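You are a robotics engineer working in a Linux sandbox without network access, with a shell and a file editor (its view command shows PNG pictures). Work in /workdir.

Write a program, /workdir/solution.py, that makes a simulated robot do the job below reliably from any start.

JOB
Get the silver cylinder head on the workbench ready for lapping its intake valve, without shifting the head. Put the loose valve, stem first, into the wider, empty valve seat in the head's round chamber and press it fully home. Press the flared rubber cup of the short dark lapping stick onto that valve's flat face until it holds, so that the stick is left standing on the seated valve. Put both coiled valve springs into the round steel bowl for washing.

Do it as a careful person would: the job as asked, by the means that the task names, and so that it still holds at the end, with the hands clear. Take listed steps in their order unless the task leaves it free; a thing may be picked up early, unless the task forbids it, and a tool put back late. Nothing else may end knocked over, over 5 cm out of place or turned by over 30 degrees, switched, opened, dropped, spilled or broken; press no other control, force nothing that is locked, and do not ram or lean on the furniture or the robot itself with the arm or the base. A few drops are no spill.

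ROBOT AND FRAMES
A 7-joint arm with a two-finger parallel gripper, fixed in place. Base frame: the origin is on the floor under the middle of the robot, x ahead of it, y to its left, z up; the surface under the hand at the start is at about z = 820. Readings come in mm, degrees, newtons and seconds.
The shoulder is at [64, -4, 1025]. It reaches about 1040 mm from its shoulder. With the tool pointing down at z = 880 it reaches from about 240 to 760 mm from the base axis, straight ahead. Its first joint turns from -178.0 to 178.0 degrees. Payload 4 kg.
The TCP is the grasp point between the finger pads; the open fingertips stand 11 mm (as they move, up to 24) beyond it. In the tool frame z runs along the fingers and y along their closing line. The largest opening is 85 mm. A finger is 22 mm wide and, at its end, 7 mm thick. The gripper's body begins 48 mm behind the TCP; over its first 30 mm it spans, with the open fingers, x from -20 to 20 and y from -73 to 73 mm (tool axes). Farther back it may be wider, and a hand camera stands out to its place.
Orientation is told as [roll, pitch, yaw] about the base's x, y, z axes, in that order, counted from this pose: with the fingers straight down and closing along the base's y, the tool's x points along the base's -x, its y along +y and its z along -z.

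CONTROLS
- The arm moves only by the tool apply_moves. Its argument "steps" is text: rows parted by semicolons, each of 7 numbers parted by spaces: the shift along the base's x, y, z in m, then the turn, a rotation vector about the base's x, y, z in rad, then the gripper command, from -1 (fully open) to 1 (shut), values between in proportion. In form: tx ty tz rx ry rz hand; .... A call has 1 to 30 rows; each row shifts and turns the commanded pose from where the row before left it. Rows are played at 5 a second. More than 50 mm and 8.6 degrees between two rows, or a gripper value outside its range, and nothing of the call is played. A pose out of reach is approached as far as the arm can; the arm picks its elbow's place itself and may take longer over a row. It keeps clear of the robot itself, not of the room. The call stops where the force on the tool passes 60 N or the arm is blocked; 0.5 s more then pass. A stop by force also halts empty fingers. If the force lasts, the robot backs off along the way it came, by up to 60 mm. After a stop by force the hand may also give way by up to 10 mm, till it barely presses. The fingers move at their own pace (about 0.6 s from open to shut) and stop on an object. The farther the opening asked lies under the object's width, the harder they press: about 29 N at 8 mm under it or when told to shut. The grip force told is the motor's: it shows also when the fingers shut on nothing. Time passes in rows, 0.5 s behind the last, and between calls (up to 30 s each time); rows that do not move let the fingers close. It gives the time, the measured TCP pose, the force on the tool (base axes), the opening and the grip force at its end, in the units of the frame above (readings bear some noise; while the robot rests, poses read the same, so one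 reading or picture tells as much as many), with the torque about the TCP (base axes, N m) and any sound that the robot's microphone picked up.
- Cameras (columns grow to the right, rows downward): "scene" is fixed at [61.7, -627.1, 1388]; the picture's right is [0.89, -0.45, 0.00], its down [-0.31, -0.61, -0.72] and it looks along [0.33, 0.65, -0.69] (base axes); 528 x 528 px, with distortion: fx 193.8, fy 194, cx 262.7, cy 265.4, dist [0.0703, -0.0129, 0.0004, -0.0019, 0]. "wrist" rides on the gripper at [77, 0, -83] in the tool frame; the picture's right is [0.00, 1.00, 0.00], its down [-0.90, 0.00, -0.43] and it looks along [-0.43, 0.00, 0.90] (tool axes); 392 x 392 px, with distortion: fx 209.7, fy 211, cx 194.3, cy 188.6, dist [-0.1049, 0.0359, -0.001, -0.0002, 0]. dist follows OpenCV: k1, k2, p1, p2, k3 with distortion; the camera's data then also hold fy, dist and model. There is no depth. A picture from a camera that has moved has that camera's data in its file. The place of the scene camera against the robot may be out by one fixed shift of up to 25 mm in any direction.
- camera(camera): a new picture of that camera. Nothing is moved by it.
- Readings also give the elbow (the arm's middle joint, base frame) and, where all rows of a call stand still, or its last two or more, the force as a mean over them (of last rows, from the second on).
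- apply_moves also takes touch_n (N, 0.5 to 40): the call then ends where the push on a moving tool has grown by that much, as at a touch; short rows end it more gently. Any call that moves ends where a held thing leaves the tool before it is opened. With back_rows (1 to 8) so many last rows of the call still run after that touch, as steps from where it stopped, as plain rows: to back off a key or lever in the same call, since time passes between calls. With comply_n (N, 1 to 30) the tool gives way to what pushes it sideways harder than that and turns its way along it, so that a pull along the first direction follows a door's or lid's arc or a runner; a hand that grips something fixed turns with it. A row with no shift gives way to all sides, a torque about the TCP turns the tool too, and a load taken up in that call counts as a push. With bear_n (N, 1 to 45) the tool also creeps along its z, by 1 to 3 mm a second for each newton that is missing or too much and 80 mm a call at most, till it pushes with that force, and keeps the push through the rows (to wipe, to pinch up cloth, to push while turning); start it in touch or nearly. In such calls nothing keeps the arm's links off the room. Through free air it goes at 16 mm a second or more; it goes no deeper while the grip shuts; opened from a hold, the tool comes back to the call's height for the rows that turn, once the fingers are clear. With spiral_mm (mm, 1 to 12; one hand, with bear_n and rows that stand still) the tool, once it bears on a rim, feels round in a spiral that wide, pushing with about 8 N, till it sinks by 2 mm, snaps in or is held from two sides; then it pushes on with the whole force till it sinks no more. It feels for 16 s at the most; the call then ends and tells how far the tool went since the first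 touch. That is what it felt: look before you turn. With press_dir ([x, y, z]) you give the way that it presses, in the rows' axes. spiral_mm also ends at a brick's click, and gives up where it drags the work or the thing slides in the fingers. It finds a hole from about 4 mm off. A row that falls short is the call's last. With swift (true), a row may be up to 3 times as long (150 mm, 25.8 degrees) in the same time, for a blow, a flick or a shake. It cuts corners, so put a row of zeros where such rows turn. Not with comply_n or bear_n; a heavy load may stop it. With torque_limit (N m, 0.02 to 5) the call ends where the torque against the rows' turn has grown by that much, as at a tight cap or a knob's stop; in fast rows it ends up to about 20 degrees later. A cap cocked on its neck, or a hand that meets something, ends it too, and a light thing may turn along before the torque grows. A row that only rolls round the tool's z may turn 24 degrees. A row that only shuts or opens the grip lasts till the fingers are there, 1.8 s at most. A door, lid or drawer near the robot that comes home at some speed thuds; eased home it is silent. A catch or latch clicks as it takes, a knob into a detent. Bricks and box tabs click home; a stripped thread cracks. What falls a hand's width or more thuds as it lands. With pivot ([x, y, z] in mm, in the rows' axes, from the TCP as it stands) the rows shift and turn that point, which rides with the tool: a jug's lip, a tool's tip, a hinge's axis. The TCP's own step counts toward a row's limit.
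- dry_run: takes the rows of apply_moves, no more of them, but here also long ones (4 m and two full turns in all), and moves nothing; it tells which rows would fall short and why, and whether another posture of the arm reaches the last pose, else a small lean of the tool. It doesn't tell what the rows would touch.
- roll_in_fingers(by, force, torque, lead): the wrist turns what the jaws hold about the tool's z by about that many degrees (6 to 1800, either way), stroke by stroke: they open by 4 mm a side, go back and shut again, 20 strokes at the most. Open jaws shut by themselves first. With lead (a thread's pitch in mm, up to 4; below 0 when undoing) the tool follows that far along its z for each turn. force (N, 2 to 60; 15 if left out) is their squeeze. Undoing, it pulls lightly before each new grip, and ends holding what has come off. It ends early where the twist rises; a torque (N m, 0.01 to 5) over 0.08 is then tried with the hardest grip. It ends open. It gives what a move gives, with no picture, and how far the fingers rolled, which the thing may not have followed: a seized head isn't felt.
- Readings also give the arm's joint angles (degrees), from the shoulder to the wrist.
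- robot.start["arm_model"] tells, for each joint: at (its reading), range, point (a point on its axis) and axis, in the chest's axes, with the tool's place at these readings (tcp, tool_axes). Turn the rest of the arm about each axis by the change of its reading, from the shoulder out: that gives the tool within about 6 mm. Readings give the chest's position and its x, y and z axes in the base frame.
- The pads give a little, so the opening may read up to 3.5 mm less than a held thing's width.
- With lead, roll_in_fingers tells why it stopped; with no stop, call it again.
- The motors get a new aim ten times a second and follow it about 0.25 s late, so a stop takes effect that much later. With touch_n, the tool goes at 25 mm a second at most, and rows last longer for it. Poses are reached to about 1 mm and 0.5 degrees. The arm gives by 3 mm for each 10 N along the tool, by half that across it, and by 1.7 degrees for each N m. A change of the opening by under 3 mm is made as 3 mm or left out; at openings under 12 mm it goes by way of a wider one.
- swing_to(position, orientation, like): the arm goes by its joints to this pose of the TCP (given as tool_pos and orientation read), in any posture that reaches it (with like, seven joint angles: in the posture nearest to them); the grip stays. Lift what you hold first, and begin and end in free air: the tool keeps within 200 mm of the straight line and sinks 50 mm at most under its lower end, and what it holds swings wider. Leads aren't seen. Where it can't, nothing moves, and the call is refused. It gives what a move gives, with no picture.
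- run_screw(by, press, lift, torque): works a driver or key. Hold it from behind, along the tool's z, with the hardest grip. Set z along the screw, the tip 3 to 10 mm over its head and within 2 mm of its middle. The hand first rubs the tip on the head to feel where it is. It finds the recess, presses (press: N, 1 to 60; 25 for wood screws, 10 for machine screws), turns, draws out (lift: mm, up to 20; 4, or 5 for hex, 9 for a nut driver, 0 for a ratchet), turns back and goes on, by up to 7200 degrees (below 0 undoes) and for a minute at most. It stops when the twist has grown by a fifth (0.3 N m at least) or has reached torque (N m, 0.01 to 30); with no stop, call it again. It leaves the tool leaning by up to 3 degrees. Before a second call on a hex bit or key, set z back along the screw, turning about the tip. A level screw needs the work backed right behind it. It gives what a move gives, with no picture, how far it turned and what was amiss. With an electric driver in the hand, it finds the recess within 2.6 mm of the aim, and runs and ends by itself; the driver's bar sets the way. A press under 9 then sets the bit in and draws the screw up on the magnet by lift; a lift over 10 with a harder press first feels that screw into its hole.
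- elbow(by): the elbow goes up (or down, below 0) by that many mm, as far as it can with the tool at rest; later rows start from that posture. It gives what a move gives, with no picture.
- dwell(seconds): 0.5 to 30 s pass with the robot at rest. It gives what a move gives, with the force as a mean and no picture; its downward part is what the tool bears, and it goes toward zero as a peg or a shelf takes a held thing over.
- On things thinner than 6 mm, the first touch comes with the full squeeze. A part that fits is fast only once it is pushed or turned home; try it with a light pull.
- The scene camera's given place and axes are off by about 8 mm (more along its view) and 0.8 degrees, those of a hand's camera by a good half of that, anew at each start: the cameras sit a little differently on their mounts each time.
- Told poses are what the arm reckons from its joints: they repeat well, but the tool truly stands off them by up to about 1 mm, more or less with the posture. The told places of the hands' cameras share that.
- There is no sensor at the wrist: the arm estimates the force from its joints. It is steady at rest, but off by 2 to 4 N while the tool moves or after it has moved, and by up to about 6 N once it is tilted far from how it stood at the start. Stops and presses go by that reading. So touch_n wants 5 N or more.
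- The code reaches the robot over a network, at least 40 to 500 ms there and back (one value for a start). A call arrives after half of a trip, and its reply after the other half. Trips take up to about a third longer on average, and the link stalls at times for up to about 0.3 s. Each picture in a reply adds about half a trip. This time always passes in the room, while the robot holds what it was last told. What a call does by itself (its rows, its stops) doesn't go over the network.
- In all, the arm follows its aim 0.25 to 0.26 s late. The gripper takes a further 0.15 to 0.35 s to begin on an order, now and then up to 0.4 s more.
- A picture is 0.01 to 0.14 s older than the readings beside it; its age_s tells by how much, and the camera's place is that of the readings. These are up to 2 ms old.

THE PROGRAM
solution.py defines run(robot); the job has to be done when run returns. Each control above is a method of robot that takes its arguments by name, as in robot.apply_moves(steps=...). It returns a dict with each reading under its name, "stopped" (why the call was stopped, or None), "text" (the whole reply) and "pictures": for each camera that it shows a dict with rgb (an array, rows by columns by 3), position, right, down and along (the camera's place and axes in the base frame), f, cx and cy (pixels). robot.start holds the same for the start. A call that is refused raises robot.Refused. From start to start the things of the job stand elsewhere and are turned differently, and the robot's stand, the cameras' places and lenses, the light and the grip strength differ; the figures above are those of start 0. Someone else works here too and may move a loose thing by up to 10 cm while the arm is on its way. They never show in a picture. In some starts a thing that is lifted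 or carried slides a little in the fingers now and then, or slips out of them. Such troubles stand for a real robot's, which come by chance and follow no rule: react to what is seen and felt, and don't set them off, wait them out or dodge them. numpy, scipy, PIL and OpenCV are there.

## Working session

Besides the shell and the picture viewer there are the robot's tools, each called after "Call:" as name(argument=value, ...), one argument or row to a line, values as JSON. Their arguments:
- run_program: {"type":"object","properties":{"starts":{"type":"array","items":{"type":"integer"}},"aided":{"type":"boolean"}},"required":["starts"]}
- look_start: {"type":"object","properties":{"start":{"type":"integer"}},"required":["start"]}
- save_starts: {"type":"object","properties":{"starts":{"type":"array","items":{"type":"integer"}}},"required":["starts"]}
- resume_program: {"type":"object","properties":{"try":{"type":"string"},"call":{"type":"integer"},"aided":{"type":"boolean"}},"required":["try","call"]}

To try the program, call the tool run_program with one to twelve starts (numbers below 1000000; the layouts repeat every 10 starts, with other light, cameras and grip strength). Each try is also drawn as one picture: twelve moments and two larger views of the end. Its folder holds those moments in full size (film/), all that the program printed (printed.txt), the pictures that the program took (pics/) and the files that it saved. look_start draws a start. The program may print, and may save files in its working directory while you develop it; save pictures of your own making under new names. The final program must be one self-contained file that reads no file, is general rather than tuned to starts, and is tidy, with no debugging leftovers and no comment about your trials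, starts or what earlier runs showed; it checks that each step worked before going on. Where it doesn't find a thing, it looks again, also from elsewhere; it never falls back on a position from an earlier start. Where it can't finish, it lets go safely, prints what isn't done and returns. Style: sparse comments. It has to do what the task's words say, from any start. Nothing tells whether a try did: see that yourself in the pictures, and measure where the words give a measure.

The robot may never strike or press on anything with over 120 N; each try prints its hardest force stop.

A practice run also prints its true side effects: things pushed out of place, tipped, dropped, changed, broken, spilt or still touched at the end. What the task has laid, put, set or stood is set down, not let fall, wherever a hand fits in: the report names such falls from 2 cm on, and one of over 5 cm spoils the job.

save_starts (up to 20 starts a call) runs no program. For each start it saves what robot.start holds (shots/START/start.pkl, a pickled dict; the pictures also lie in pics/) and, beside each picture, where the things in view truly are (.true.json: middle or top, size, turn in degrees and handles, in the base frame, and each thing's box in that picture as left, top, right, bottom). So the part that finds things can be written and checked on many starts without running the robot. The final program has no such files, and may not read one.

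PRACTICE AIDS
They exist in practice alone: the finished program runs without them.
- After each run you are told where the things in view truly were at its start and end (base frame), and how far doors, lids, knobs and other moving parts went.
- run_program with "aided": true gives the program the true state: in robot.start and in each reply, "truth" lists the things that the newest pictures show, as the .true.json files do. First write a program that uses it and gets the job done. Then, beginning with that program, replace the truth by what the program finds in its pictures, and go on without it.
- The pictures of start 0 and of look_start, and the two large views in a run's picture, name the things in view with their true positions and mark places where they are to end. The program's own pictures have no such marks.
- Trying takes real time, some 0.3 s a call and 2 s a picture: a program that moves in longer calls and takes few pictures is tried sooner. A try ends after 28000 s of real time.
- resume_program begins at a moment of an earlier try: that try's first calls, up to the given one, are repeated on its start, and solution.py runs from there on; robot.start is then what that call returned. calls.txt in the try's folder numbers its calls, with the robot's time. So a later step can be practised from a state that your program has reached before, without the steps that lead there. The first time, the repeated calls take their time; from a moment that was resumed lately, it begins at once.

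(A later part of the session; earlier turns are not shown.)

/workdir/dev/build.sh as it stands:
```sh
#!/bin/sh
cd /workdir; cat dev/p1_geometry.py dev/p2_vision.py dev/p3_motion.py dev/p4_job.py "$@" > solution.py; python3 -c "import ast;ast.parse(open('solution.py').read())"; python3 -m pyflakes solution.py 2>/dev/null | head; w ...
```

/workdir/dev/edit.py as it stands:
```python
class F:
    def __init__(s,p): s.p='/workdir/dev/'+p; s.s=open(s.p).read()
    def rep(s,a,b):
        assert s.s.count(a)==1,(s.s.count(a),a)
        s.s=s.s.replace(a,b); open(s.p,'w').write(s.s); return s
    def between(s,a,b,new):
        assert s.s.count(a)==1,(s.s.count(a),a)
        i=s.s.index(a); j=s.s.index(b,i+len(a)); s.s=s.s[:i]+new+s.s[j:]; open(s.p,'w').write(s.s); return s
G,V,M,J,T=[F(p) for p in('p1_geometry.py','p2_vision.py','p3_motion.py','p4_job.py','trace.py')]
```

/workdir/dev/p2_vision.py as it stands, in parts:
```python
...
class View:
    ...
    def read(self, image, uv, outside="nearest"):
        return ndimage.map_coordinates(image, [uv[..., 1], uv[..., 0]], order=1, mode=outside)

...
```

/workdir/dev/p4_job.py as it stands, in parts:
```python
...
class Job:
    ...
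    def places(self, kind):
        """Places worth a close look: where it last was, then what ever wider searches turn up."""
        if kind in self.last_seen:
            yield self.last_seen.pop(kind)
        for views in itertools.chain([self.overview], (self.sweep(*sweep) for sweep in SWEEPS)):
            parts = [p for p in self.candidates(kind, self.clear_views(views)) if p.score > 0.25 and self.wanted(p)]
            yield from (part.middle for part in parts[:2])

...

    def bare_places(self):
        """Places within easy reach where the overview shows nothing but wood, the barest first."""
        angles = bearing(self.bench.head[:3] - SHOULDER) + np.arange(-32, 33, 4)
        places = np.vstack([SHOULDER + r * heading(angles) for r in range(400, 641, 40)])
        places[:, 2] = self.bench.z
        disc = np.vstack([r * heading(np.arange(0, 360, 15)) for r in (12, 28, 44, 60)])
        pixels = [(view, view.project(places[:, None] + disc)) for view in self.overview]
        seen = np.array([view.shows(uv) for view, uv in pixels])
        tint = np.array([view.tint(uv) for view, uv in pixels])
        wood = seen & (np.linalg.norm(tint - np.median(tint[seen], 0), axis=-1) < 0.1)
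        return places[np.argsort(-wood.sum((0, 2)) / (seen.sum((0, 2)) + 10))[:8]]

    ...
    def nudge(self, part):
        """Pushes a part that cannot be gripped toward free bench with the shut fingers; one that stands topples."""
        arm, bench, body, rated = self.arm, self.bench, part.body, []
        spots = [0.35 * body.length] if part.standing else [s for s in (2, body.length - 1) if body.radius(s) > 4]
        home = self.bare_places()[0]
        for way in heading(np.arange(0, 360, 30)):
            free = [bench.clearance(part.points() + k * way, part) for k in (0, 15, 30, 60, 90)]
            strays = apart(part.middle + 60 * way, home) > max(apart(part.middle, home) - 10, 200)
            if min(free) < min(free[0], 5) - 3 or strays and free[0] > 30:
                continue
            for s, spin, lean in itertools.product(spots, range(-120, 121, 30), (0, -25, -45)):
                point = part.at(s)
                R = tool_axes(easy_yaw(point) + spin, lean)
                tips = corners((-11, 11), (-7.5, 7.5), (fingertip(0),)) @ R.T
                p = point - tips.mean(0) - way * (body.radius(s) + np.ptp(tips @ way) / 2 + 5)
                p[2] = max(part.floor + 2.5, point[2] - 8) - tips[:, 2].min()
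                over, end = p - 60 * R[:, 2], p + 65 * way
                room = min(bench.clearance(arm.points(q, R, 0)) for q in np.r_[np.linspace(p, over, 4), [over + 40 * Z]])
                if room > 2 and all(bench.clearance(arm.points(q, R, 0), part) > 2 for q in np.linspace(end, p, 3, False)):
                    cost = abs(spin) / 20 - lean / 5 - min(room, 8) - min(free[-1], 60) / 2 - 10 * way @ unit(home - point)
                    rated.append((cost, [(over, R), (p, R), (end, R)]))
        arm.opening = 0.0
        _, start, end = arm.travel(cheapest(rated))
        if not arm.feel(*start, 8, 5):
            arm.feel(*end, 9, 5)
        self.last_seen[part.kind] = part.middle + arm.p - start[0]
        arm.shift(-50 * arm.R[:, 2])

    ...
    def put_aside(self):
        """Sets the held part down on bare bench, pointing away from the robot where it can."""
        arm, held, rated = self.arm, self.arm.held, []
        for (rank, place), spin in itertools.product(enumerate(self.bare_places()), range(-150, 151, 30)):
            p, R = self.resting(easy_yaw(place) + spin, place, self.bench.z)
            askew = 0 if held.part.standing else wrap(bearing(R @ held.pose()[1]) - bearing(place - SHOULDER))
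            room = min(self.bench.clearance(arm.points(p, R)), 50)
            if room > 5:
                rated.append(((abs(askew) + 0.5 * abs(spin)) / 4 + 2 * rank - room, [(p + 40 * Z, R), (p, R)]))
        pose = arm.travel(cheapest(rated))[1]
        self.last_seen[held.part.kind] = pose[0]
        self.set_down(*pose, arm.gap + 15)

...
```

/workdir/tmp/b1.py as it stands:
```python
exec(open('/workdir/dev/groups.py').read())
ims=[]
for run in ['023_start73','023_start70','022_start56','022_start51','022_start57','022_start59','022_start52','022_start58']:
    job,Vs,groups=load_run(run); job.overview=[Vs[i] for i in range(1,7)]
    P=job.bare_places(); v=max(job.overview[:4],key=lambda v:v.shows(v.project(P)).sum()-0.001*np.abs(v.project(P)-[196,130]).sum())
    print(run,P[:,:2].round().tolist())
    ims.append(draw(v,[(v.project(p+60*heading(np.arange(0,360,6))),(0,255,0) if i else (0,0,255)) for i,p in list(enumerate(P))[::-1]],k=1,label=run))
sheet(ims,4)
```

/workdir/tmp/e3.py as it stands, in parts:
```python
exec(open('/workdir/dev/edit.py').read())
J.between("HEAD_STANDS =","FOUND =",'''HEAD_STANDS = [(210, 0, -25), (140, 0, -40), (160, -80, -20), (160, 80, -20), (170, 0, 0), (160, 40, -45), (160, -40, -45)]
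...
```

View /workdir/tmp/a.png

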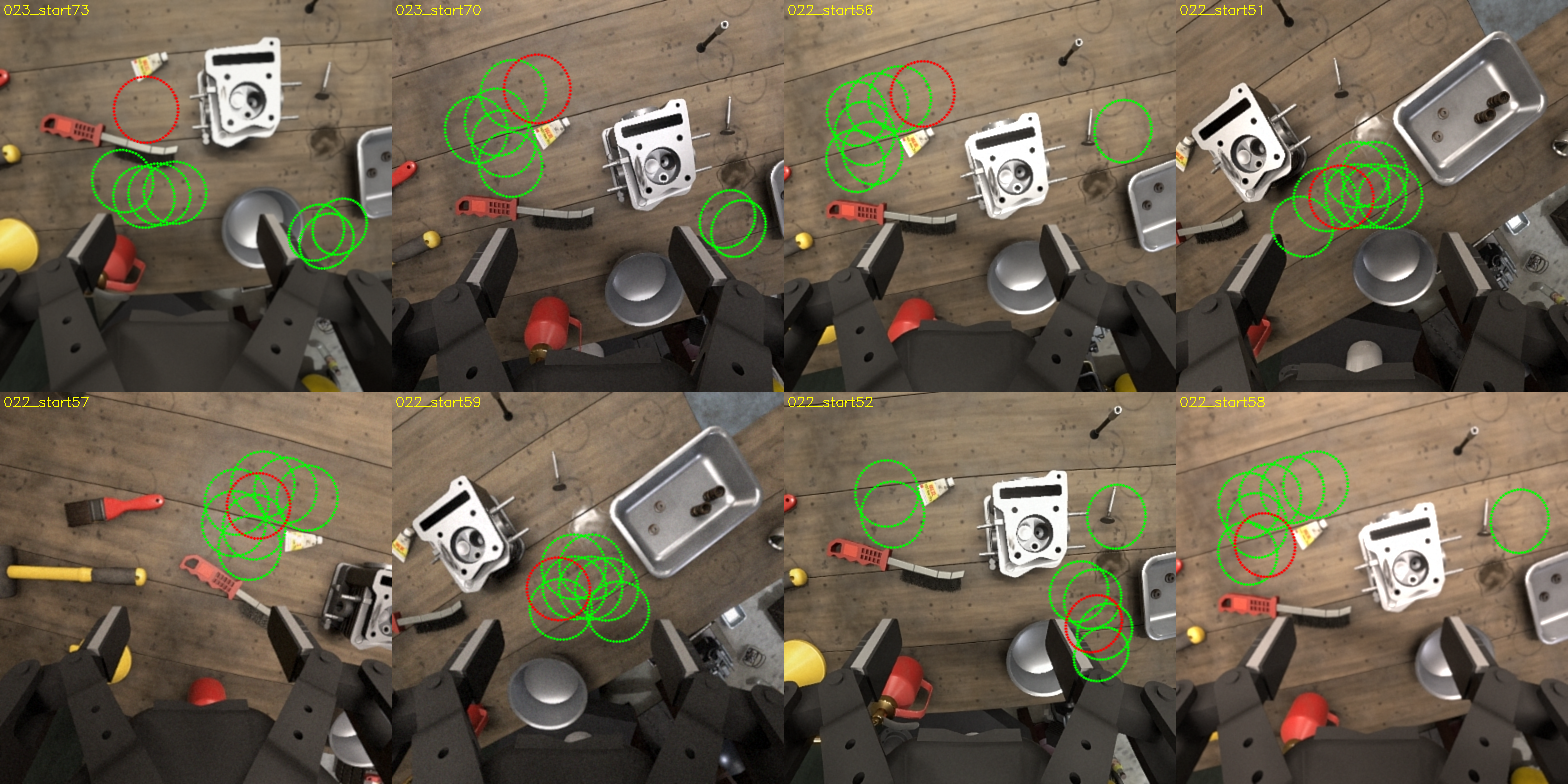

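```bash
cd /workdir; cat > tmp/e.py <<'E'
exec(open('/workdir/dev/edit.py').read())
J.rep('''    def bare_places(self):
        """Places within easy reach where the overview shows nothing but wood, the barest first."""''','''    def bare_places(self, near):
        """Places within easy reach where the overview shows nothing but wood, the barest and nearest first."""''')
J.rep('''        return places[np.argsort(-wood.sum((0, 2)) / (seen.sum((0, 2)) + 10))[:8]]''','''        bareness = wood.sum((0, 2)) / (seen.sum((0, 2)) + 5)
        return places[np.argsort(np.linalg.norm(places - near, axis=1) / 3000 - bareness)[:8]]''')
J.rep('home = self.bare_places()[0]','home = self.bare_places(part.middle)[0]')
J.rep('enumerate(self.bare_places())','enumerate(self.bare_places(held.part.middle))')
E
python3 tmp/e.py; sed -i "s/P=job.bare_places();/P=job.bare_places(np.array(next(v.e['T'] for v in list(Vs.values())[::-1] if v.n<14)['lapping stick'][0]['centre']));/" tmp/b1.py; python3 tmp/b1.py; ls -la tmp/cands.pkl; cat /tmp/bash_jobs.1000/a1ed905afdf9/stderr
```

```text
023_start73 [[665.0, 217.0], [602.0, 152.0], [464.0, 443.0], [679.0, 174.0], [563.0, 141.0], [627.0, 203.0], [572.0, 106.0], [590.0, 189.0]]
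023_start70 [[539.0, -433.0], [509.0, -407.0], [567.0, -399.0], [700.0, -72.0], [694.0, -117.0], [594.0, -363.0], [424.0, -379.0], [372.0, -372.0]]
022_start56 [[547.0, -424.0], [575.0, -389.0], [702.0, -60.0], [517.0, -398.0], [696.0, -104.0], [543.0, -365.0], [624.0, -314.0], [704.0, -15.0]]
022_start51 [[682.0, 162.0], [669.0, 204.0], [528.0, 120.0], [644.0, 151.0], [535.0, 88.0], [480.0, 139.0], [692.0, 118.0], [489.0, 110.0]]
022_start57 [[538.0, -434.0], [509.0, -407.0], [567.0, -399.0], [594.0, -363.0], [700.0, -73.0], [694.0, -117.0], [424.0, -379.0], [397.0, -350.0]]
022_start59 [[682.0, 162.0], [669.0, 204.0], [644.0, 151.0], [528.0, 120.0], [692.0, 118.0], [535.0, 88.0], [480.0, 139.0], [489.0, 110.0]]
022_start52 [[682.0, 163.0], [669.0, 205.0], [643.0, 152.0], [527.0, 121.0], [692.0, 119.0], [535.0, 88.0], [566.0, 131.0], [501.0, 50.0]]
022_start58 [[547.0, -424.0], [575.0, -389.0], [624.0, -314.0], [543.0, -365.0], [702.0, -59.0], [517.0, -397.0], [696.0, -104.0], [601.0, -352.0]]ls: cannot access 'tmp/cands.pkl': No such file or directory
```

```bash
sleep 500; ls -la /workdir/tmp/cands.pkl; ps aux | grep cands | head
```

```text
agent     5422  0.0  0.0   4320  2660 ?        S    13:51   0:00 grep cands
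ls: cannot access '/workdir/tmp/cands.pkl': No such file or directory
```

```bash
cd /workdir; dev/build.sh dev/trace.py
```

```text
1354 solution.py
```

Call:
run_program(
  starts=[100,101,102,103,104,105,106,107,108,109,113,123],
  aided=true,
)

```text
start 100: the program ran to its end; ended at 384 s after 216 calls; force stops 0; side effects: none; picture: runs/024_start100/film.png
truly, at the start (base frame, mm): intake valve middle [571.0, -403.0, 827.0], turned 105.0 degrees; valve spring middle [390.0, -620.0, 840.0], turned 90.0 degrees; steel wash bowl middle [309.0, -171.0, 850.0], turned -26.0 degrees; valve spring middle [378.0, -585.0, 840.0], turned 130.0 degrees
truly, at the end (base frame, mm): intake valve middle [523.0, -243.0, 867.0], turned 22.0 degrees; valve spring middle [327.0, -180.0, 842.0], turned 124.0 degrees; steel wash bowl middle [309.0, -171.0, 850.0], turned -26.0 degrees; valve spring middle [291.0, -161.0, 842.0], turned -128.0 degrees; oil can middle [280.0, 50.0, 913.0], turned -110.0 degrees; lapping stick middle [523.0, -243.0, 935.0], turned 94.0 degrees; exhaust valve middle [523.0, -217.0, 867.0], turned -180.0 degrees; cylinder head middle [534.0, -235.0, 865.0], turned -180.0 degrees; wire brush middle [492.0, 9.0, 828.0], turned 70.0 degrees; spring retainer middle [390.0, -500.0, 826.0], turned 90.0 degrees; valve paste tube middle [620.0, -80.0, 829.0], turned 115.0 degrees
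All done.
cpu 88 pics 39

start 101: the program ran to its end; ended at 351 s after 205 calls; force stops 0; side effects: none; picture: runs/024_start101/film.png
truly, at the start (base frame, mm): intake valve middle [688.0, 190.0, 827.0], turned 150.0 degrees; valve spring middle [714.0, -92.0, 840.0], turned 135.0 degrees; steel wash bowl middle [393.0, 21.0, 850.0], turned 74.0 degrees; valve spring middle [681.0, -76.0, 840.0], turned 175.0 degrees; exhaust valve middle [524.0, 287.0, 867.0], turned -135.0 degrees; spring retainer middle [629.0, -7.0, 826.0], turned 135.0 degrees
truly, at the end (base frame, mm): valve spring middle [371.0, 22.0, 842.0], turned 148.0 degrees; steel wash bowl middle [393.0, 21.0, 850.0], turned 74.0 degrees; valve spring middle [415.0, 22.0, 842.0], turned -129.0 degrees; spring retainer middle [629.0, -7.0, 826.0], turned 135.0 degrees; lapping stick middle [542.0, 268.0, 935.0], turned 142.0 degrees; oil can middle [163.0, 304.0, 913.0], turned -65.0 degrees; steel valve tray middle [679.0, -42.0, 842.0], turned 141.0 degrees; spring retainer middle [672.0, -7.0, 826.0], turned 135.0 degrees; cylinder head middle [544.0, 282.0, 865.0], turned -135.0 degrees
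truly, parts that move: left workbench drawer slides from 0 (shut) to 320 (open) mm: 0 at the start, 0 to 0 on the way, 0 at the end
All done.
cpu 79 pics 38

start 102: the program ran to its end; ended at 983 s after 504 calls; force stops 0; side effects: bench lapping stick tipped; picture: runs/024_start102/film.png
truly, at the start (base frame, mm): intake valve middle [688.0, 190.0, 827.0], turned 150.0 degrees; valve spring middle [714.0, -92.0, 840.0], turned 135.0 degrees; steel wash bowl middle [395.0, 109.0, 850.0], turned -70.0 degrees; valve spring middle [681.0, -76.0, 840.0], turned 175.0 degrees; exhaust valve middle [524.0, 287.0, 867.0], turned -135.0 degrees; cylinder head middle [544.0, 282.0, 865.0], turned -135.0 degrees; spring retainer middle [629.0, -7.0, 826.0], turned 135.0 degrees; oil can middle [163.0, 304.0, 913.0], turned -65.0 degrees; spring retainer middle [672.0, -7.0, 826.0], turned 135.0 degrees; steel valve tray middle [679.0, -42.0, 842.0], turned 141.0 degrees; tube cap middle [521.0, 437.0, 830.0], turned 160.0 degrees; wire brush middle [341.0, 424.0, 828.0], turned 115.0 degrees
truly, at the end (base frame, mm): valve spring middle [714.0, -92.0, 840.0], turned 135.0 degrees; steel wash bowl middle [395.0, 109.0, 850.0], turned -70.0 degrees; valve spring middle [681.0, -76.0, 840.0], turned 175.0 degrees; wire brush middle [341.0, 430.0, 828.0], turned 114.0 degrees; oil can middle [163.0, 304.0, 913.0], turned -65.0 degrees; valve paste tube middle [495.0, 452.0, 829.0], turned 160.0 degrees; paint brush middle [226.0, 693.0, 827.0], turned 155.0 degrees; funnel middle [28.0, 467.0, 882.0], turned 135.0 degrees; tube cap middle [521.0, 437.0, 830.0], turned 160.0 degrees; lapping stick middle [524.0, 272.0, 913.0], turned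 136.0 degrees; cylinder head middle [544.0, 282.0, 865.0], turned -135.0 degrees; rubber mallet middle [78.0, 643.0, 849.0], turned 145.0 degrees; bottle cap middle [283.0, 919.0, 1019.0], turned 135.0 degrees; labelled petrol bottle middle [283.0, 919.0, 921.0], turned 135.0 degrees
truly, parts that move: left workbench drawer slides from 0 (shut) to 320 (open) mm: 0 at the start, 0 to 0 on the way, 0 at the end
stand_stick: the stick slipped out of the fingers
stand_stick: the stick could not be gripped
GAVE UP (picture limit)
cpu 228 pics 131

start 103: the program ran to its end; ended at 414 s after 202 calls; force stops 0; side effects: none; picture: runs/024_start103/film.png
truly, at the start (base frame, mm): intake valve middle [724.0, 225.0, 827.0], turned 150.0 degrees; valve spring middle [750.0, -57.0, 840.0], turned 135.0 degrees; steel wash bowl middle [441.0, 149.0, 850.0], turned -130.0 degrees; valve spring middle [716.0, -40.0, 840.0], turned 175.0 degrees; oil can middle [198.0, 340.0, 913.0], turned -65.0 degrees; exhaust valve middle [559.0, 322.0, 867.0], turned -135.0 degrees; wire brush middle [377.0, 460.0, 828.0], turned 115.0 degrees; cylinder head middle [579.0, 317.0, 865.0], turned -135.0 degrees; valve paste tube middle [531.0, 488.0, 829.0], turned 160.0 degrees; tube cap middle [556.0, 473.0, 830.0], turned 160.0 degrees; funnel middle [64.0, 502.0, 882.0], turned 135.0 degrees
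truly, at the end (base frame, mm): intake valve middle [577.0, 304.0, 867.0], turned 80.0 degrees; valve spring middle [423.0, 139.0, 842.0], turned 162.0 degrees; steel wash bowl middle [441.0, 149.0, 850.0], turned -130.0 degrees; valve spring middle [459.0, 160.0, 842.0], turned -160.0 degrees; lapping stick middle [577.0, 304.0, 935.0], turned 142.0 degrees; exhaust valve middle [559.0, 322.0, 867.0], turned -135.0 degrees; cylinder head middle [579.0, 317.0, 865.0], turned -135.0 degrees; spring retainer middle [665.0, 28.0, 826.0], turned 135.0 degrees; oil can middle [198.0, 340.0, 913.0], turned -65.0 degrees; spring retainer middle [707.0, 28.0, 826.0], turned 135.0 degrees; steel valve tray middle [714.0, -7.0, 842.0], turned 141.0 degrees; wire brush middle [377.0, 460.0, 828.0], turned 115.0 degrees
All done.
cpu 91 pics 39

start 104: the program ran to its end; ended at 404 s after 213 calls; force stops 0; side effects: none; picture: runs/024_start104/film.png
truly, at the start (base frame, mm): intake valve middle [571.0, -353.0, 827.0], turned 105.0 degrees; valve spring middle [390.0, -570.0, 840.0], turned 90.0 degrees; steel wash bowl middle [318.0, -165.0, 850.0], turned 111.0 degrees; valve spring middle [378.0, -535.0, 840.0], turned 130.0 degrees; oil can middle [280.0, 100.0, 913.0], turned -110.0 degrees; wire brush middle [492.0, 59.0, 828.0], turned 70.0 degrees; exhaust valve middle [523.0, -167.0, 867.0], turned -180.0 degrees; cylinder head middle [534.0, -185.0, 865.0], turned -180.0 degrees; valve paste tube middle [620.0, -30.0, 829.0], turned 115.0 degrees; funnel middle [300.0, 310.0, 882.0], turned 90.0 degrees; tube cap middle [628.0, -59.0, 830.0], turned 115.0 degrees
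truly, at the end (base frame, mm): intake valve middle [523.0, -193.0, 867.0], turned 33.0 degrees; valve spring middle [301.0, -155.0, 842.0], turned 132.0 degrees; steel wash bowl middle [318.0, -165.0, 850.0], turned 111.0 degrees; valve spring middle [336.0, -176.0, 842.0], turned -173.0 degrees; lapping stick middle [523.0, -193.0, 935.0], turned 96.0 degrees; oil can middle [280.0, 100.0, 913.0], turned -110.0 degrees; exhaust valve middle [523.0, -167.0, 867.0], turned -180.0 degrees; cylinder head middle [534.0, -185.0, 865.0], turned -180.0 degrees; spring retainer middle [390.0, -450.0, 826.0], turned 90.0 degrees; wire brush middle [492.0, 59.0, 828.0], turned 70.0 degrees; spring retainer middle [420.0, -480.0, 826.0], turned 90.0 degrees; steel valve tray middle [400.0, -510.0, 842.0], turned 96.0 degrees; valve paste tube middle [620.0, -30.0, 829.0], turned 115.0 degrees
truly, parts that move: left workbench drawer slides from 0 (shut) to 320 (open) mm: 0 at the start, 0 to 0 on the way, 0 at the end
All done.
cpu 86 pics 39

start 105: the program ran to its end; ended at 425 s after 212 calls; force stops 0; side effects: none; picture: runs/024_start105/film.png
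truly, at the start (base frame, mm): intake valve middle [571.0, -353.0, 827.0], turned 105.0 degrees; valve spring middle [390.0, -570.0, 840.0], turned 90.0 degrees; steel wash bowl middle [279.0, -233.0, 850.0], turned -128.0 degrees; valve spring middle [378.0, -535.0, 840.0], turned 130.0 degrees; exhaust valve middle [523.0, -167.0, 867.0], turned -180.0 degrees; cylinder head middle [534.0, -185.0, 865.0], turned -180.0 degrees; spring retainer middle [390.0, -450.0, 826.0], turned 90.0 degrees; spring retainer middle [420.0, -480.0, 826.0], turned 90.0 degrees; steel valve tray middle [400.0, -510.0, 842.0], turned 96.0 degrees; lapping stick middle [700.0, -330.0, 853.0], turned 90.0 degrees; tube cap middle [628.0, -59.0, 830.0], turned 115.0 degrees; oil can middle [280.0, 100.0, 913.0], turned -110.0 degrees; valve paste tube middle [620.0, -30.0, 829.0], turned 115.0 degrees
truly, at the end (base frame, mm): valve spring middle [268.0, -214.0, 842.0], turned 105.0 degrees; steel wash bowl middle [279.0, -233.0, 850.0], turned -128.0 degrees; valve spring middle [289.0, -251.0, 842.0], turned 171.0 degrees; lapping stick middle [523.0, -193.0, 935.0], turned 96.0 degrees; oil can middle [280.0, 100.0, 913.0], turned -110.0 degrees; exhaust valve middle [523.0, -167.0, 867.0], turned -180.0 degrees; spring retainer middle [390.0, -450.0, 826.0], turned 90.0 degrees; cylinder head middle [534.0, -185.0, 865.0], turned -180.0 degrees; spring retainer middle [420.0, -480.0, 826.0], turned 90.0 degrees; steel valve tray middle [400.0, -510.0, 842.0], turned 96.0 degrees
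truly, parts that move: left workbench drawer slides from 0 (shut) to 320 (open) mm: 0 at the start, 0 to 0 on the way, 0 at the end
All done.
cpu 88 pics 39

start 106: the program ran to its end; ended at 373 s after 209 calls; force stops 0; side effects: none; picture: runs/024_start106/film.png
truly, at the start (base frame, mm): intake valve middle [571.0, -353.0, 827.0], turned 105.0 degrees; valve spring middle [390.0, -570.0, 840.0], turned 90.0 degrees; steel wash bowl middle [332.0, -169.0, 850.0], turned -172.0 degrees; valve spring middle [378.0, -535.0, 840.0], turned 130.0 degrees; spring retainer middle [390.0, -450.0, 826.0], turned 90.0 degrees; steel valve tray middle [400.0, -510.0, 842.0], turned 96.0 degrees; spring retainer middle [420.0, -480.0, 826.0], turned 90.0 degrees
truly, at the end (base frame, mm): intake valve middle [523.0, -193.0, 868.0], turned 23.0 degrees; valve spring middle [314.0, -158.0, 842.0], turned 126.0 degrees; steel wash bowl middle [332.0, -169.0, 850.0], turned -173.0 degrees; valve spring middle [351.0, -179.0, 842.0], turned -173.0 degrees; lapping stick middle [523.0, -194.0, 935.0], turned 96.0 degrees; exhaust valve middle [523.0, -168.0, 867.0], turned 180.0 degrees; oil can middle [280.0, 100.0, 913.0], turned -110.0 degrees; cylinder head middle [534.0, -185.0, 865.0], turned -180.0 degrees; spring retainer middle [390.0, -450.0, 826.0], turned 90.0 degrees; wire brush middle [492.0, 59.0, 828.0], turned 70.0 degrees; spring retainer middle [420.0, -480.0, 826.0], turned 90.0 degrees; steel valve tray middle [400.0, -510.0, 842.0], turned 96.0 degrees; tube cap middle [628.0, -59.0, 830.0], turned 115.0 degrees; valve paste tube middle [620.0, -31.0, 829.0], turned 115.0 degrees
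truly, parts that move: left workbench drawer slides from 0 (shut) to 320 (open) mm: 0 at the start, 0 to 0 on the way, 0 at the end
All done.
cpu 89 pics 39

start 107: the program ran to its end; ended at 433 s after 214 calls; force stops 0; side effects: none; picture: runs/024_start107/film.png
truly, at the start (base frame, mm): intake valve middle [571.0, -403.0, 827.0], turned 105.0 degrees; valve spring middle [390.0, -620.0, 840.0], turned 90.0 degrees; steel wash bowl middle [284.0, -297.0, 850.0], turned 35.0 degrees; valve spring middle [378.0, -585.0, 840.0], turned 130.0 degrees; exhaust valve middle [523.0, -217.0, 867.0], turned -180.0 degrees; cylinder head middle [534.0, -235.0, 865.0], turned -180.0 degrees; oil can middle [280.0, 50.0, 913.0], turned -110.0 degrees; spring retainer middle [390.0, -500.0, 826.0], turned 90.0 degrees; spring retainer middle [420.0, -530.0, 826.0], turned 90.0 degrees; steel valve tray middle [400.0, -560.0, 842.0], turned 96.0 degrees
truly, at the end (base frame, mm): intake valve middle [523.0, -243.0, 867.0], turned 21.0 degrees; valve spring middle [275.0, -278.0, 842.0], turned 102.0 degrees; steel wash bowl middle [284.0, -297.0, 850.0], turned 35.0 degrees; valve spring middle [295.0, -315.0, 842.0], turned 168.0 degrees; lapping stick middle [523.0, -244.0, 935.0], turned 95.0 degrees; spring retainer middle [390.0, -500.0, 826.0], turned 90.0 degrees; exhaust valve middle [523.0, -217.0, 867.0], turned 180.0 degrees; oil can middle [280.0, 50.0, 913.0], turned -110.0 degrees; cylinder head middle [534.0, -235.0, 865.0], turned -180.0 degrees; spring retainer middle [420.0, -530.0, 826.0], turned 90.0 degrees; steel valve tray middle [400.0, -560.0, 842.0], turned 96.0 degrees
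All done.
cpu 88 pics 39

start 108: the program ran to its end; ended at 1001 s after 474 calls; force stops 0; side effects: none; picture: runs/024_start108/film.png
truly, at the start (base frame, mm): intake valve middle [571.0, -353.0, 827.0], turned 105.0 degrees; valve spring middle [390.0, -570.0, 840.0], turned 90.0 degrees; steel wash bowl middle [335.0, -229.0, 850.0], turned -90.0 degrees; valve spring middle [378.0, -535.0, 840.0], turned 130.0 degrees; spring retainer middle [390.0, -450.0, 826.0], turned 90.0 degrees; spring retainer middle [420.0, -480.0, 826.0], turned 90.0 degrees; steel valve tray middle [400.0, -510.0, 842.0], turned 96.0 degrees; cylinder head middle [534.0, -185.0, 865.0], turned -180.0 degrees; lapping stick middle [700.0, -330.0, 853.0], turned 90.0 degrees
truly, at the end (base frame, mm): valve spring middle [390.0, -570.0, 840.0], turned 90.0 degrees; steel wash bowl middle [335.0, -229.0, 850.0], turned -90.0 degrees; valve spring middle [378.0, -535.0, 840.0], turned 130.0 degrees; wire brush middle [491.0, 59.0, 828.0], turned 70.0 degrees; oil can middle [280.0, 100.0, 913.0], turned -110.0 degrees; funnel middle [300.0, 310.0, 882.0], turned 90.0 degrees; paint brush middle [600.0, 330.0, 827.0], turned 110.0 degrees; valve paste tube middle [620.0, -30.0, 829.0], turned 115.0 degrees; exhaust valve middle [523.0, -167.0, 867.0], turned -180.0 degrees; lapping stick middle [523.0, -193.0, 935.0], turned 96.0 degrees; cylinder head middle [534.0, -185.0, 865.0], turned -180.0 degrees; rubber mallet middle [460.0, 400.0, 849.0], turned 100.0 degrees
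truly, parts that move: left workbench drawer slides from 0 (shut) to 320 (open) mm: 0 at the start, 0 to 0 on the way, 0 at the end
stand_stick: the arm did not get where it was sent
GAVE UP (picture limit)
cpu 241 pics 131

start 109: the program ran to its end; ended at 563 s after 254 calls; force stops 0; side effects: none; picture: runs/024_start109/film.png
truly, at the start (base frame, mm): intake valve middle [688.0, 190.0, 827.0], turned 150.0 degrees; valve spring middle [714.0, -92.0, 840.0], turned 135.0 degrees; steel wash bowl middle [298.0, 114.0, 850.0], turned -72.0 degrees; valve spring middle [681.0, -76.0, 840.0], turned 175.0 degrees
truly, at the end (base frame, mm): intake valve middle [542.0, 268.0, 868.0], turned 82.0 degrees; intake valve guide top [542.0, 268.0, 834.0], turned -135.0 degrees; valve spring middle [316.0, 124.0, 842.0], turned 170.0 degrees; steel wash bowl middle [298.0, 114.0, 850.0], turned -72.0 degrees; valve spring middle [277.0, 115.0, 842.0], turned 158.0 degrees; oil can middle [163.0, 304.0, 913.0], turned -65.0 degrees; lapping stick middle [542.0, 268.0, 935.0], turned -159.0 degrees; cylinder head middle [544.0, 282.0, 865.0], turned -135.0 degrees; spring retainer middle [629.0, -7.0, 826.0], turned 135.0 degrees; wire brush middle [341.0, 424.0, 828.0], turned 115.0 degrees
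truly, parts that move: left workbench drawer slides from 0 (shut) to 320 (open) mm: 0 at the start, 0 to 0 on the way, 0 at the end
All done.
cpu 98 pics 48

start 113: the program ran to its end; ended at 494 s after 252 calls; force stops 0; side effects: none; picture: runs/024_start113/film.png
truly, at the start (base frame, mm): intake valve middle [724.0, 225.0, 827.0], turned 150.0 degrees; valve spring middle [750.0, -57.0, 840.0], turned 135.0 degrees; steel wash bowl middle [441.0, 149.0, 850.0], turned -130.0 degrees; valve spring middle [716.0, -40.0, 840.0], turned 175.0 degrees; oil can middle [198.0, 340.0, 913.0], turned -65.0 degrees; exhaust valve middle [559.0, 322.0, 867.0], turned -135.0 degrees; cylinder head middle [579.0, 317.0, 865.0], turned -135.0 degrees; wire brush middle [377.0, 460.0, 828.0], turned 115.0 degrees
truly, at the end (base frame, mm): intake valve middle [577.0, 304.0, 867.0], turned 147.0 degrees; valve spring middle [423.0, 139.0, 842.0], turned 173.0 degrees; steel wash bowl middle [441.0, 149.0, 850.0], turned -130.0 degrees; valve spring middle [458.0, 161.0, 842.0], turned -166.0 degrees; lapping stick middle [577.0, 304.0, 935.0], turned 141.0 degrees; exhaust valve middle [559.0, 322.0, 867.0], turned -135.0 degrees; cylinder head middle [579.0, 317.0, 865.0], turned -135.0 degrees; spring retainer middle [665.0, 28.0, 826.0], turned 135.0 degrees; oil can middle [198.0, 340.0, 913.0], turned -65.0 degrees; spring retainer middle [707.0, 28.0, 826.0], turned 135.0 degrees; steel valve tray middle [714.0, -7.0, 842.0], turned 141.0 degrees; wire brush middle [377.0, 460.0, 828.0], turned 115.0 degrees
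seat_valve: the valve slipped out of the fingers
All done.
cpu 101 pics 46

start 123: the program ran to its end; ended at 365 s after 206 calls; force stops 0; side effects: none; picture: runs/024_start123/film.png
truly, at the start (base frame, mm): intake valve middle [724.0, 225.0, 827.0], turned 150.0 degrees; valve spring middle [750.0, -57.0, 840.0], turned 135.0 degrees; steel wash bowl middle [441.0, 149.0, 850.0], turned -130.0 degrees; valve spring middle [716.0, -40.0, 840.0], turned 175.0 degrees; exhaust valve middle [559.0, 322.0, 867.0], turned -135.0 degrees; cylinder head middle [579.0, 317.0, 865.0], turned -135.0 degrees; oil can middle [198.0, 340.0, 913.0], turned -65.0 degrees; spring retainer middle [665.0, 28.0, 826.0], turned 135.0 degrees
truly, at the end (base frame, mm): intake valve middle [577.0, 304.0, 867.0], turned 79.0 degrees; valve spring middle [423.0, 139.0, 842.0], turned 162.0 degrees; steel wash bowl middle [441.0, 149.0, 850.0], turned -130.0 degrees; valve spring middle [460.0, 161.0, 842.0], turned -159.0 degrees; lapping stick middle [577.0, 304.0, 935.0], turned 142.0 degrees; exhaust valve middle [559.0, 322.0, 867.0], turned -135.0 degrees; cylinder head middle [579.0, 317.0, 865.0], turned -135.0 degrees; spring retainer middle [665.0, 28.0, 826.0], turned 135.0 degrees; oil can middle [198.0, 340.0, 913.0], turned -65.0 degrees; spring retainer middle [707.0, 28.0, 826.0], turned 135.0 degrees; steel valve tray middle [714.0, -7.0, 842.0], turned 141.0 degrees; wire brush middle [377.0, 460.0, 828.0], turned 115.0 degrees
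All done.
cpu 87 pics 39
```

```bash
cd /workdir; awk '/ stand_stick/{f=1} f' runs/024_start102/trace.txt | cut -c1-250 | head -48; echo ....; awk '/ stand_stick/{f=1} f' runs/024_start108/trace.txt | cut -c1-250 | head -44
```

```text
 162.3 stand_stick
 162.3  fetch stick
 162.3    = candidates stick [V1, V2, V3, V4, V5] -> [<stick/S [763.3 298.  853.    0. ] 0.84 err[-0.7  1.   0. ]>, <stick/L2 [381.8 368.1 827.4 -49.2] 0.44 err[-382.2   71.1  -25.6]>, <stick/L2 [489.7 475.2 827.4 135.4] 0.32 err[-274.3  178.2  -25.6
 162.3   inspect stick [763.28 298.04 853.02]
 176.1     = candidates stick [V17, V18] [763.28 298.04 840.02] -> [<stick/S [763.5 298.3 853.    0. ] 0.81 err[-0.5  1.3  0. ]>, <stick/L2 [659.7 311.8 827.4 124.6] 0.36 err[-104.3   14.8  -25.6]>, <stick/L2 [609.5 362.7 827.4 -34.6] 0.28 err[-154.5
 176.1    = inspect -> [<stick/S [763.5 298.3 853.    0. ] 0.81 err[-0.5  1.3  0. ]>]
 176.1   grasp <stick/S [763.5 298.3 853.    0. ] 0.81 err[-0.5  1.3  0. ]>
 184.3    fit [V19] <stick/S [763.2 297.7 853.    0. ] 0.42 err[-0.8  0.7  0. ]>
 185.9     = grip 32.00 -> None 31.50 [761.6 296.6 937.9] R(-157,-12.2)
 190.7     = feel [760.89 296.74 890.76] R(-157,-12.0) 8 5 -> False [761.5 296.4 890. ] [0.50, -0.70, 0.30]
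 196.0     = grip 0 -> None 11.90 [761.3 296.4 888.1] R(-157,-11.8)
 198.0    = grasp -> True
 198.0  line_up [ -0.58 -13.13  -8.5 ]
 205.2   !! [553.40, 297.70, 1003.00] [0.90, -0.70, 0.40] 0.00 [mean force: [0.78, -0.86, 0.33], stopped in row 3: the held thing left the tool; the commanded pose is now the measured one]
 205.2 PRINT stand_stick: the stick slipped out of the fingers
 205.2 stand_stick
 205.2  fetch stick
 205.2   inspect stick [ 553.4  297.7 1003. ]
 214.1     = candidates stick [V22, V23] [553.4  297.7  840.02] -> [<stick/L2 [561.1 190.7 827.4 -36.2] 0.35 err[ 37.1 -81.3 -85.6]>, <stick/L2 [603.2 367.  827.4 -35.1] 0.35 err[ 79.2  95.  -85.6]>, <stick/L2 [408.9 344.3 827.4 146.4] 0.33 err[-115.
 214.1    = inspect -> []
 214.1    = candidates stick [V1, V2, V3, V4, V5] -> [<stick/S [763.3 298.  853.    0. ] 0.84 err[239.3  26.  -60. ]>, <stick/L2 [381.8 368.1 827.4 -49.2] 0.44 err[-142.2   96.1  -85.6]>, <stick/L2 [489.7 475.2 827.4 135.4] 0.32 err[-34.3 203.2 -85.6
 214.1   inspect stick [763.28 298.04 853.02]
 233.0     = candidates stick [V24, V25] [763.28 298.04 840.02] -> [<stick/L2 [609.1 362.  827.4 -34.8] 0.39 err[ 85.1  90.  -85.6]>, <stick/L2 [871.8 318.6 827.4 148.7] 0.33 err[347.8  46.6 -85.6]>, <stick/L2 [658.5 313.1 827.4 125. ] 0.31 err[134.5
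 233.0    = inspect -> []
 233.0   inspect stick [381.77 368.09 827.38]
 245.9     = candidates stick [V26, V27] [381.77 368.09 840.02] -> [<stick/L2 [293.  498.  827.4 125.3] 0.47 err[-231.   226.   -85.6]>, <stick/L2 [382.7 367.9 827.4 -47.1] 0.40 err[-141.3   95.9  -85.6]>, <stick/L2 [493.3 471.7 827.4 135.5] 0.31 err
 245.9    = inspect -> [<stick/L2 [293.  498.  827.4 125.3] 0.47 err[-231.   226.   -85.6]>]
 245.9   inspect stick [292.97 498.02 827.38]
 258.4     = candidates stick [V28, V29] [292.97 498.02 840.02] -> [<stick/L2 [293.6 495.2 827.4 125.5] 0.37 err[-230.4  223.2  -85.6]>, <stick/L2 [165.  563.7 827.4 151.9] 0.34 err[-359.   291.7  -85.6]>, <stick/L2 [372.9 382.5 827.4 -53.8] 0.33 err
 258.4    = inspect -> []
 270.0    = sweep 460 -18 [40, 13, -14, -41] -> [V30, V31, V32]
 270.0    = candidates stick [V30, V31, V32] -> [<stick/L2 [381.9 367.8 827.4 -49.1] 0.48 err[-142.1   95.8  -85.6]>, <stick/L2 [492.9 472.7 827.4 134.5] 0.34 err[-31.1 200.7 -85.6]>, <stick/S [164.9 226.5 853.    0. ] 0.29 err[-359.1  -45.5  -60. ]>
 270.0   inspect stick [381.95 367.8  827.38]
 284.8     = candidates stick [V33, V34] [381.95 367.8  840.02] -> [<stick/L2 [292.7 498.3 827.4 125.7] 0.47 err[-231.3  226.3  -85.6]>, <stick/S [291.9 491.  853.    0. ] 0.33 err[-232.1  219.   -60. ]>, <stick/L2 [545.6 423.7 827.4 -37.1] 0.32 err[
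 284.8    = inspect -> [<stick/L2 [292.7 498.3 827.4 125.7] 0.47 err[-231.3  226.3  -85.6]>]
 284.8   inspect stick [292.71 498.34 827.38]
 298.5     = candidates stick [V35, V36] [292.71 498.34 840.02] -> [<stick/L2 [166.  565.3 827.4 150.6] 0.43 err[-358.   293.3  -85.6]>, <stick/L2 [293.6 495.  827.4 125.5] 0.38 err[-230.4  223.   -85.6]>, <stick/L2 [372.4 382.4 827.4 -54.3] 0.33 err
 298.5    = inspect -> [<stick/L2 [166.  565.3 827.4 150.6] 0.43 err[-358.   293.3  -85.6]>]
 298.5   grasp <stick/L2 [166.  565.3 827.4 150.6] 0.43 err[-358.   293.3  -85.6]>
 308.5    fit [V37] <stick/L2 [165.9 565.5 827.4 149.7] -0.13 err[-358.1  293.5  -85.6]>
 308.5    = grasp -> False
 308.5   inspect stick [166.01 565.28 827.38]
 317.3     = candidates stick [V38, V39] [166.01 565.28 840.02] -> [<stick/L2 [299.5 477.7 827.4 109.5] 0.41 err[-224.5  205.7  -85.6]>, <stick/L2 [171.4 559.5 827.4 154.1] 0.40 err[-352.6  287.5  -85.6]>, <stick/L2 [254.7 668.  827.4 -39.7] 0.38 err
 317.3    = inspect -> [<stick/L2 [299.5 477.7 827.4 109.5] 0.41 err[-224.5  205.7  -85.6]>]
 317.3   inspect stick [299.52 477.71 827.38]
 330.3     = candidates stick [V40, V41] [299.52 477.71 840.02] -> [<stick/L2 [292.5 497.4 827.4 125.3] 0.42 err[-231.5  225.4  -85.6]>, <stick/L2 [395.2 344.6 827.4 115.8] 0.34 err[-128.8   72.6  -85.6]>, <stick/S [392.6 353.7 853.    0. ] 0.31 err[
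 330.3    = inspect -> [<stick/L2 [292.5 497.4 827.4 125.3] 0.42 err[-231.5  225.4  -85.6]>]
 330.3   grasp <stick/L2 [292.5 497.4 827.4 125.3] 0.42 err[-231.5  225.4  -85.6]>
....
 198.8 stand_stick
 198.8  fetch stick
 198.8    = candidates stick [V1, V2, V3, V4, V5, V6] -> [<stick/S [ 699.8 -329.2  852.1    0. ] 0.83 err[-0.2  0.8 -0.9]>, <stick/L2 [481.3  -3.5 826.5 -96. ] 0.41 err[-218.7  326.5  -26.5]>, <stick/L2 [606.8 282.  826.5 -83.7] 0.36 err[-93.2 612.  
 198.8   inspect stick [ 699.83 -329.18  852.13]
 215.9     = candidates stick [V18, V19] [ 699.83 -329.18  839.13] -> [<stick/S [ 700.4 -329.3  852.1    0. ] 0.73 err[ 0.4  0.7 -0.9]>, <stick/L2 [ 639.6 -186.6  826.5  -99.7] 0.28 err[-60.4 143.4 -26.5]>, <stick/L2 [ 639.6 -237.6  826.5   99.9] 0.2
 215.9    = inspect -> [<stick/S [ 700.4 -329.3  852.1    0. ] 0.73 err[ 0.4  0.7 -0.9]>]
 215.9   grasp <stick/S [ 700.4 -329.3  852.1    0. ] 0.73 err[ 0.4  0.7 -0.9]>
 226.0    fit [V20] <stick/S [ 700.  -329.3  852.1    0. ] 0.48 err[ 0.   0.7 -0.9]>
 228.0     = grip 32.00 -> None 31.50 [ 697.6 -328.3  937. ] R(153,-11.7)
 232.1     = feel [ 697.83 -328.19  889.87] R(153,-12.0) 8 5 -> False [ 698.1 -328.3  888.8] [3.50, 0.50, -1.90]
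 236.7     = grip 0 -> None 12.00 [ 697.4 -328.2  886.9] R(153,-12.2)
 238.8    = grasp -> True
 238.8  line_up [ -0.58 -13.13  -8.5 ]
 247.2    = measure [V21, V22, V23] -> True [  2.17  -0.46   1.89 -11.66   0.11] err [-0.16  0.08 -0.58] tilt 0 0.80
 247.2    = refit_head [V21, V22, V23] -> [ 523.89 -180.06  909.57   -0.02]
 247.2   = line_up -> [[ 520.8  -192.7   968.49], R(159,-11.7)]
 257.0   !! [520.50, -192.20, 968.80] [0.60, 2.40, 1.10] 12.00 [heard: snap, stopped in row 10: the force on the tool changed by as much as was asked; the commanded pose now lies on the r]
 257.0   = feel [ 520.8  -192.7   962.49] R(159,-11.7) 8 2 -> True [ 520.5 -192.2  968.8] [0.60, 2.40, 1.10]
 258.9   = press 12 -> None [ 520.8 -192.4  968.6] [-1.80, 4.20, 13.80]
 261.6   = grip 40 -> None 40.50 [ 520.8 -192.3  968.8] R(159,-12.4)
 272.2   fit [V24, V25] <stick/S [ 523.7 -192.8  933.9    0. ] 0.25 err[ 0.7  0.2 -1.1]>
 272.2   = stick_stands -> False
 272.2  = stand_stick -> False
 272.2 stand_stick
 272.2  fetch stick
 272.2   inspect stick [ 520.8  -192.7   968.49]
 281.0     = candidates stick [V26, V27] [ 520.8  -192.7   839.13] -> [<stick/L2 [475.  -31.1 826.5  70.8] 0.37 err[ -48.   161.9 -108.5]>, <stick/L2 [ 394.  -244.   830.5   89.5] 0.16 err[-129.   -51.  -104.5]>, <stick/L2 [ 482.3 -338.6  826.5 -101.
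 281.0    = inspect -> []
 281.0    = candidates stick [V1, V2, V3, V4, V5, V6] -> [<stick/S [ 699.8 -329.2  852.1    0. ] 0.83 err[ 176.8 -136.2  -82.9]>, <stick/L2 [481.3  -3.5 826.5 -96. ] 0.41 err[ -41.7  189.5 -108.5]>, <stick/L2 [606.8 282.  826.5 -83.7] 0.36 err[  83.8
 281.0   inspect stick [ 699.83 -329.18  852.13]
 305.9     = candidates stick [V28, V29] [ 699.83 -329.18  839.13] -> [<stick/L2 [ 791.5 -391.8  826.5  102.2] 0.31 err[ 268.5 -198.8 -108.5]>, <stick/L2 [ 639.5 -236.8  826.5  100.4] 0.29 err[ 116.5  -43.8 -108.5]>, <stick/L2 [ 637.8 -344.7  826.5  
 305.9    = inspect -> []
 305.9   inspect stick [481.27  -3.53 826.48]
 319.8     = candidates stick [V30, V31] [481.27  -3.53 839.13] -> [<stick/L2 [508.9 144.1 826.5  80.5] 0.50 err[ -14.1  337.1 -108.5]>, <stick/L2 [481.1  -2.8 826.5 -94. ] 0.35 err[ -41.9  190.2 -108.5]>, <stick/S [502.9 140.3 852.1   0. ] 0.35 err[
 319.8    = inspect -> [<stick/L2 [508.9 144.1 826.5  80.5] 0.50 err[ -14.1  337.1 -108.5]>]
 319.8   inspect stick [508.93 144.06 826.48]
 334.5     = candidates stick [V32, V33] [508.93 144.06 839.13] -> [<stick/L2 [465.4 281.4 826.5 107.9] 0.40 err[ -57.6  474.4 -108.5]>, <stick/L2 [508.4 143.7 826.5  80.2] 0.39 err[ -14.6  336.7 -108.5]>, <stick/L2 [481.9  -1.2 826.5 -94.6] 0.36 err
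 334.5    = inspect -> []
 353.1    = sweep 460 -18 [40, 13, -14, -41] -> [V34, V35, V36, V37]
 353.1    = candidates stick [V34, V35, V36, V37] -> [<stick/L2 [481.6  -2.4 826.5 -94.8] 0.43 err[ -41.4  190.6 -108.5]>, <stick/L2 [ 457.3 -495.4  828.5   87.6] 0.38 err[ -65.7 -302.4 -106.5]>, <stick/L2 [606.4 282.2 826.5 -83.4] 0.36 err[  83.4  4
 353.1   inspect stick [481.57  -2.41 826.48]
 371.2     = candidates stick [V38, V39] [481.57  -2.41 839.13] -> [<stick/L2 [508.7 144.7 826.5  80.5] 0.51 err[ -14.3  337.7 -108.5]>, <stick/L2 [481.2  -1.7 826.5 -94.5] 0.35 err[ -41.8  191.3 -108.5]>, <stick/S [502.9 141.2 852.1   0. ] 0.34 err[
 371.2    = inspect -> [<stick/L2 [508.7 144.7 826.5  80.5] 0.51 err[ -14.3  337.7 -108.5]>]
 371.2   inspect stick [508.74 144.74 826.48]
```

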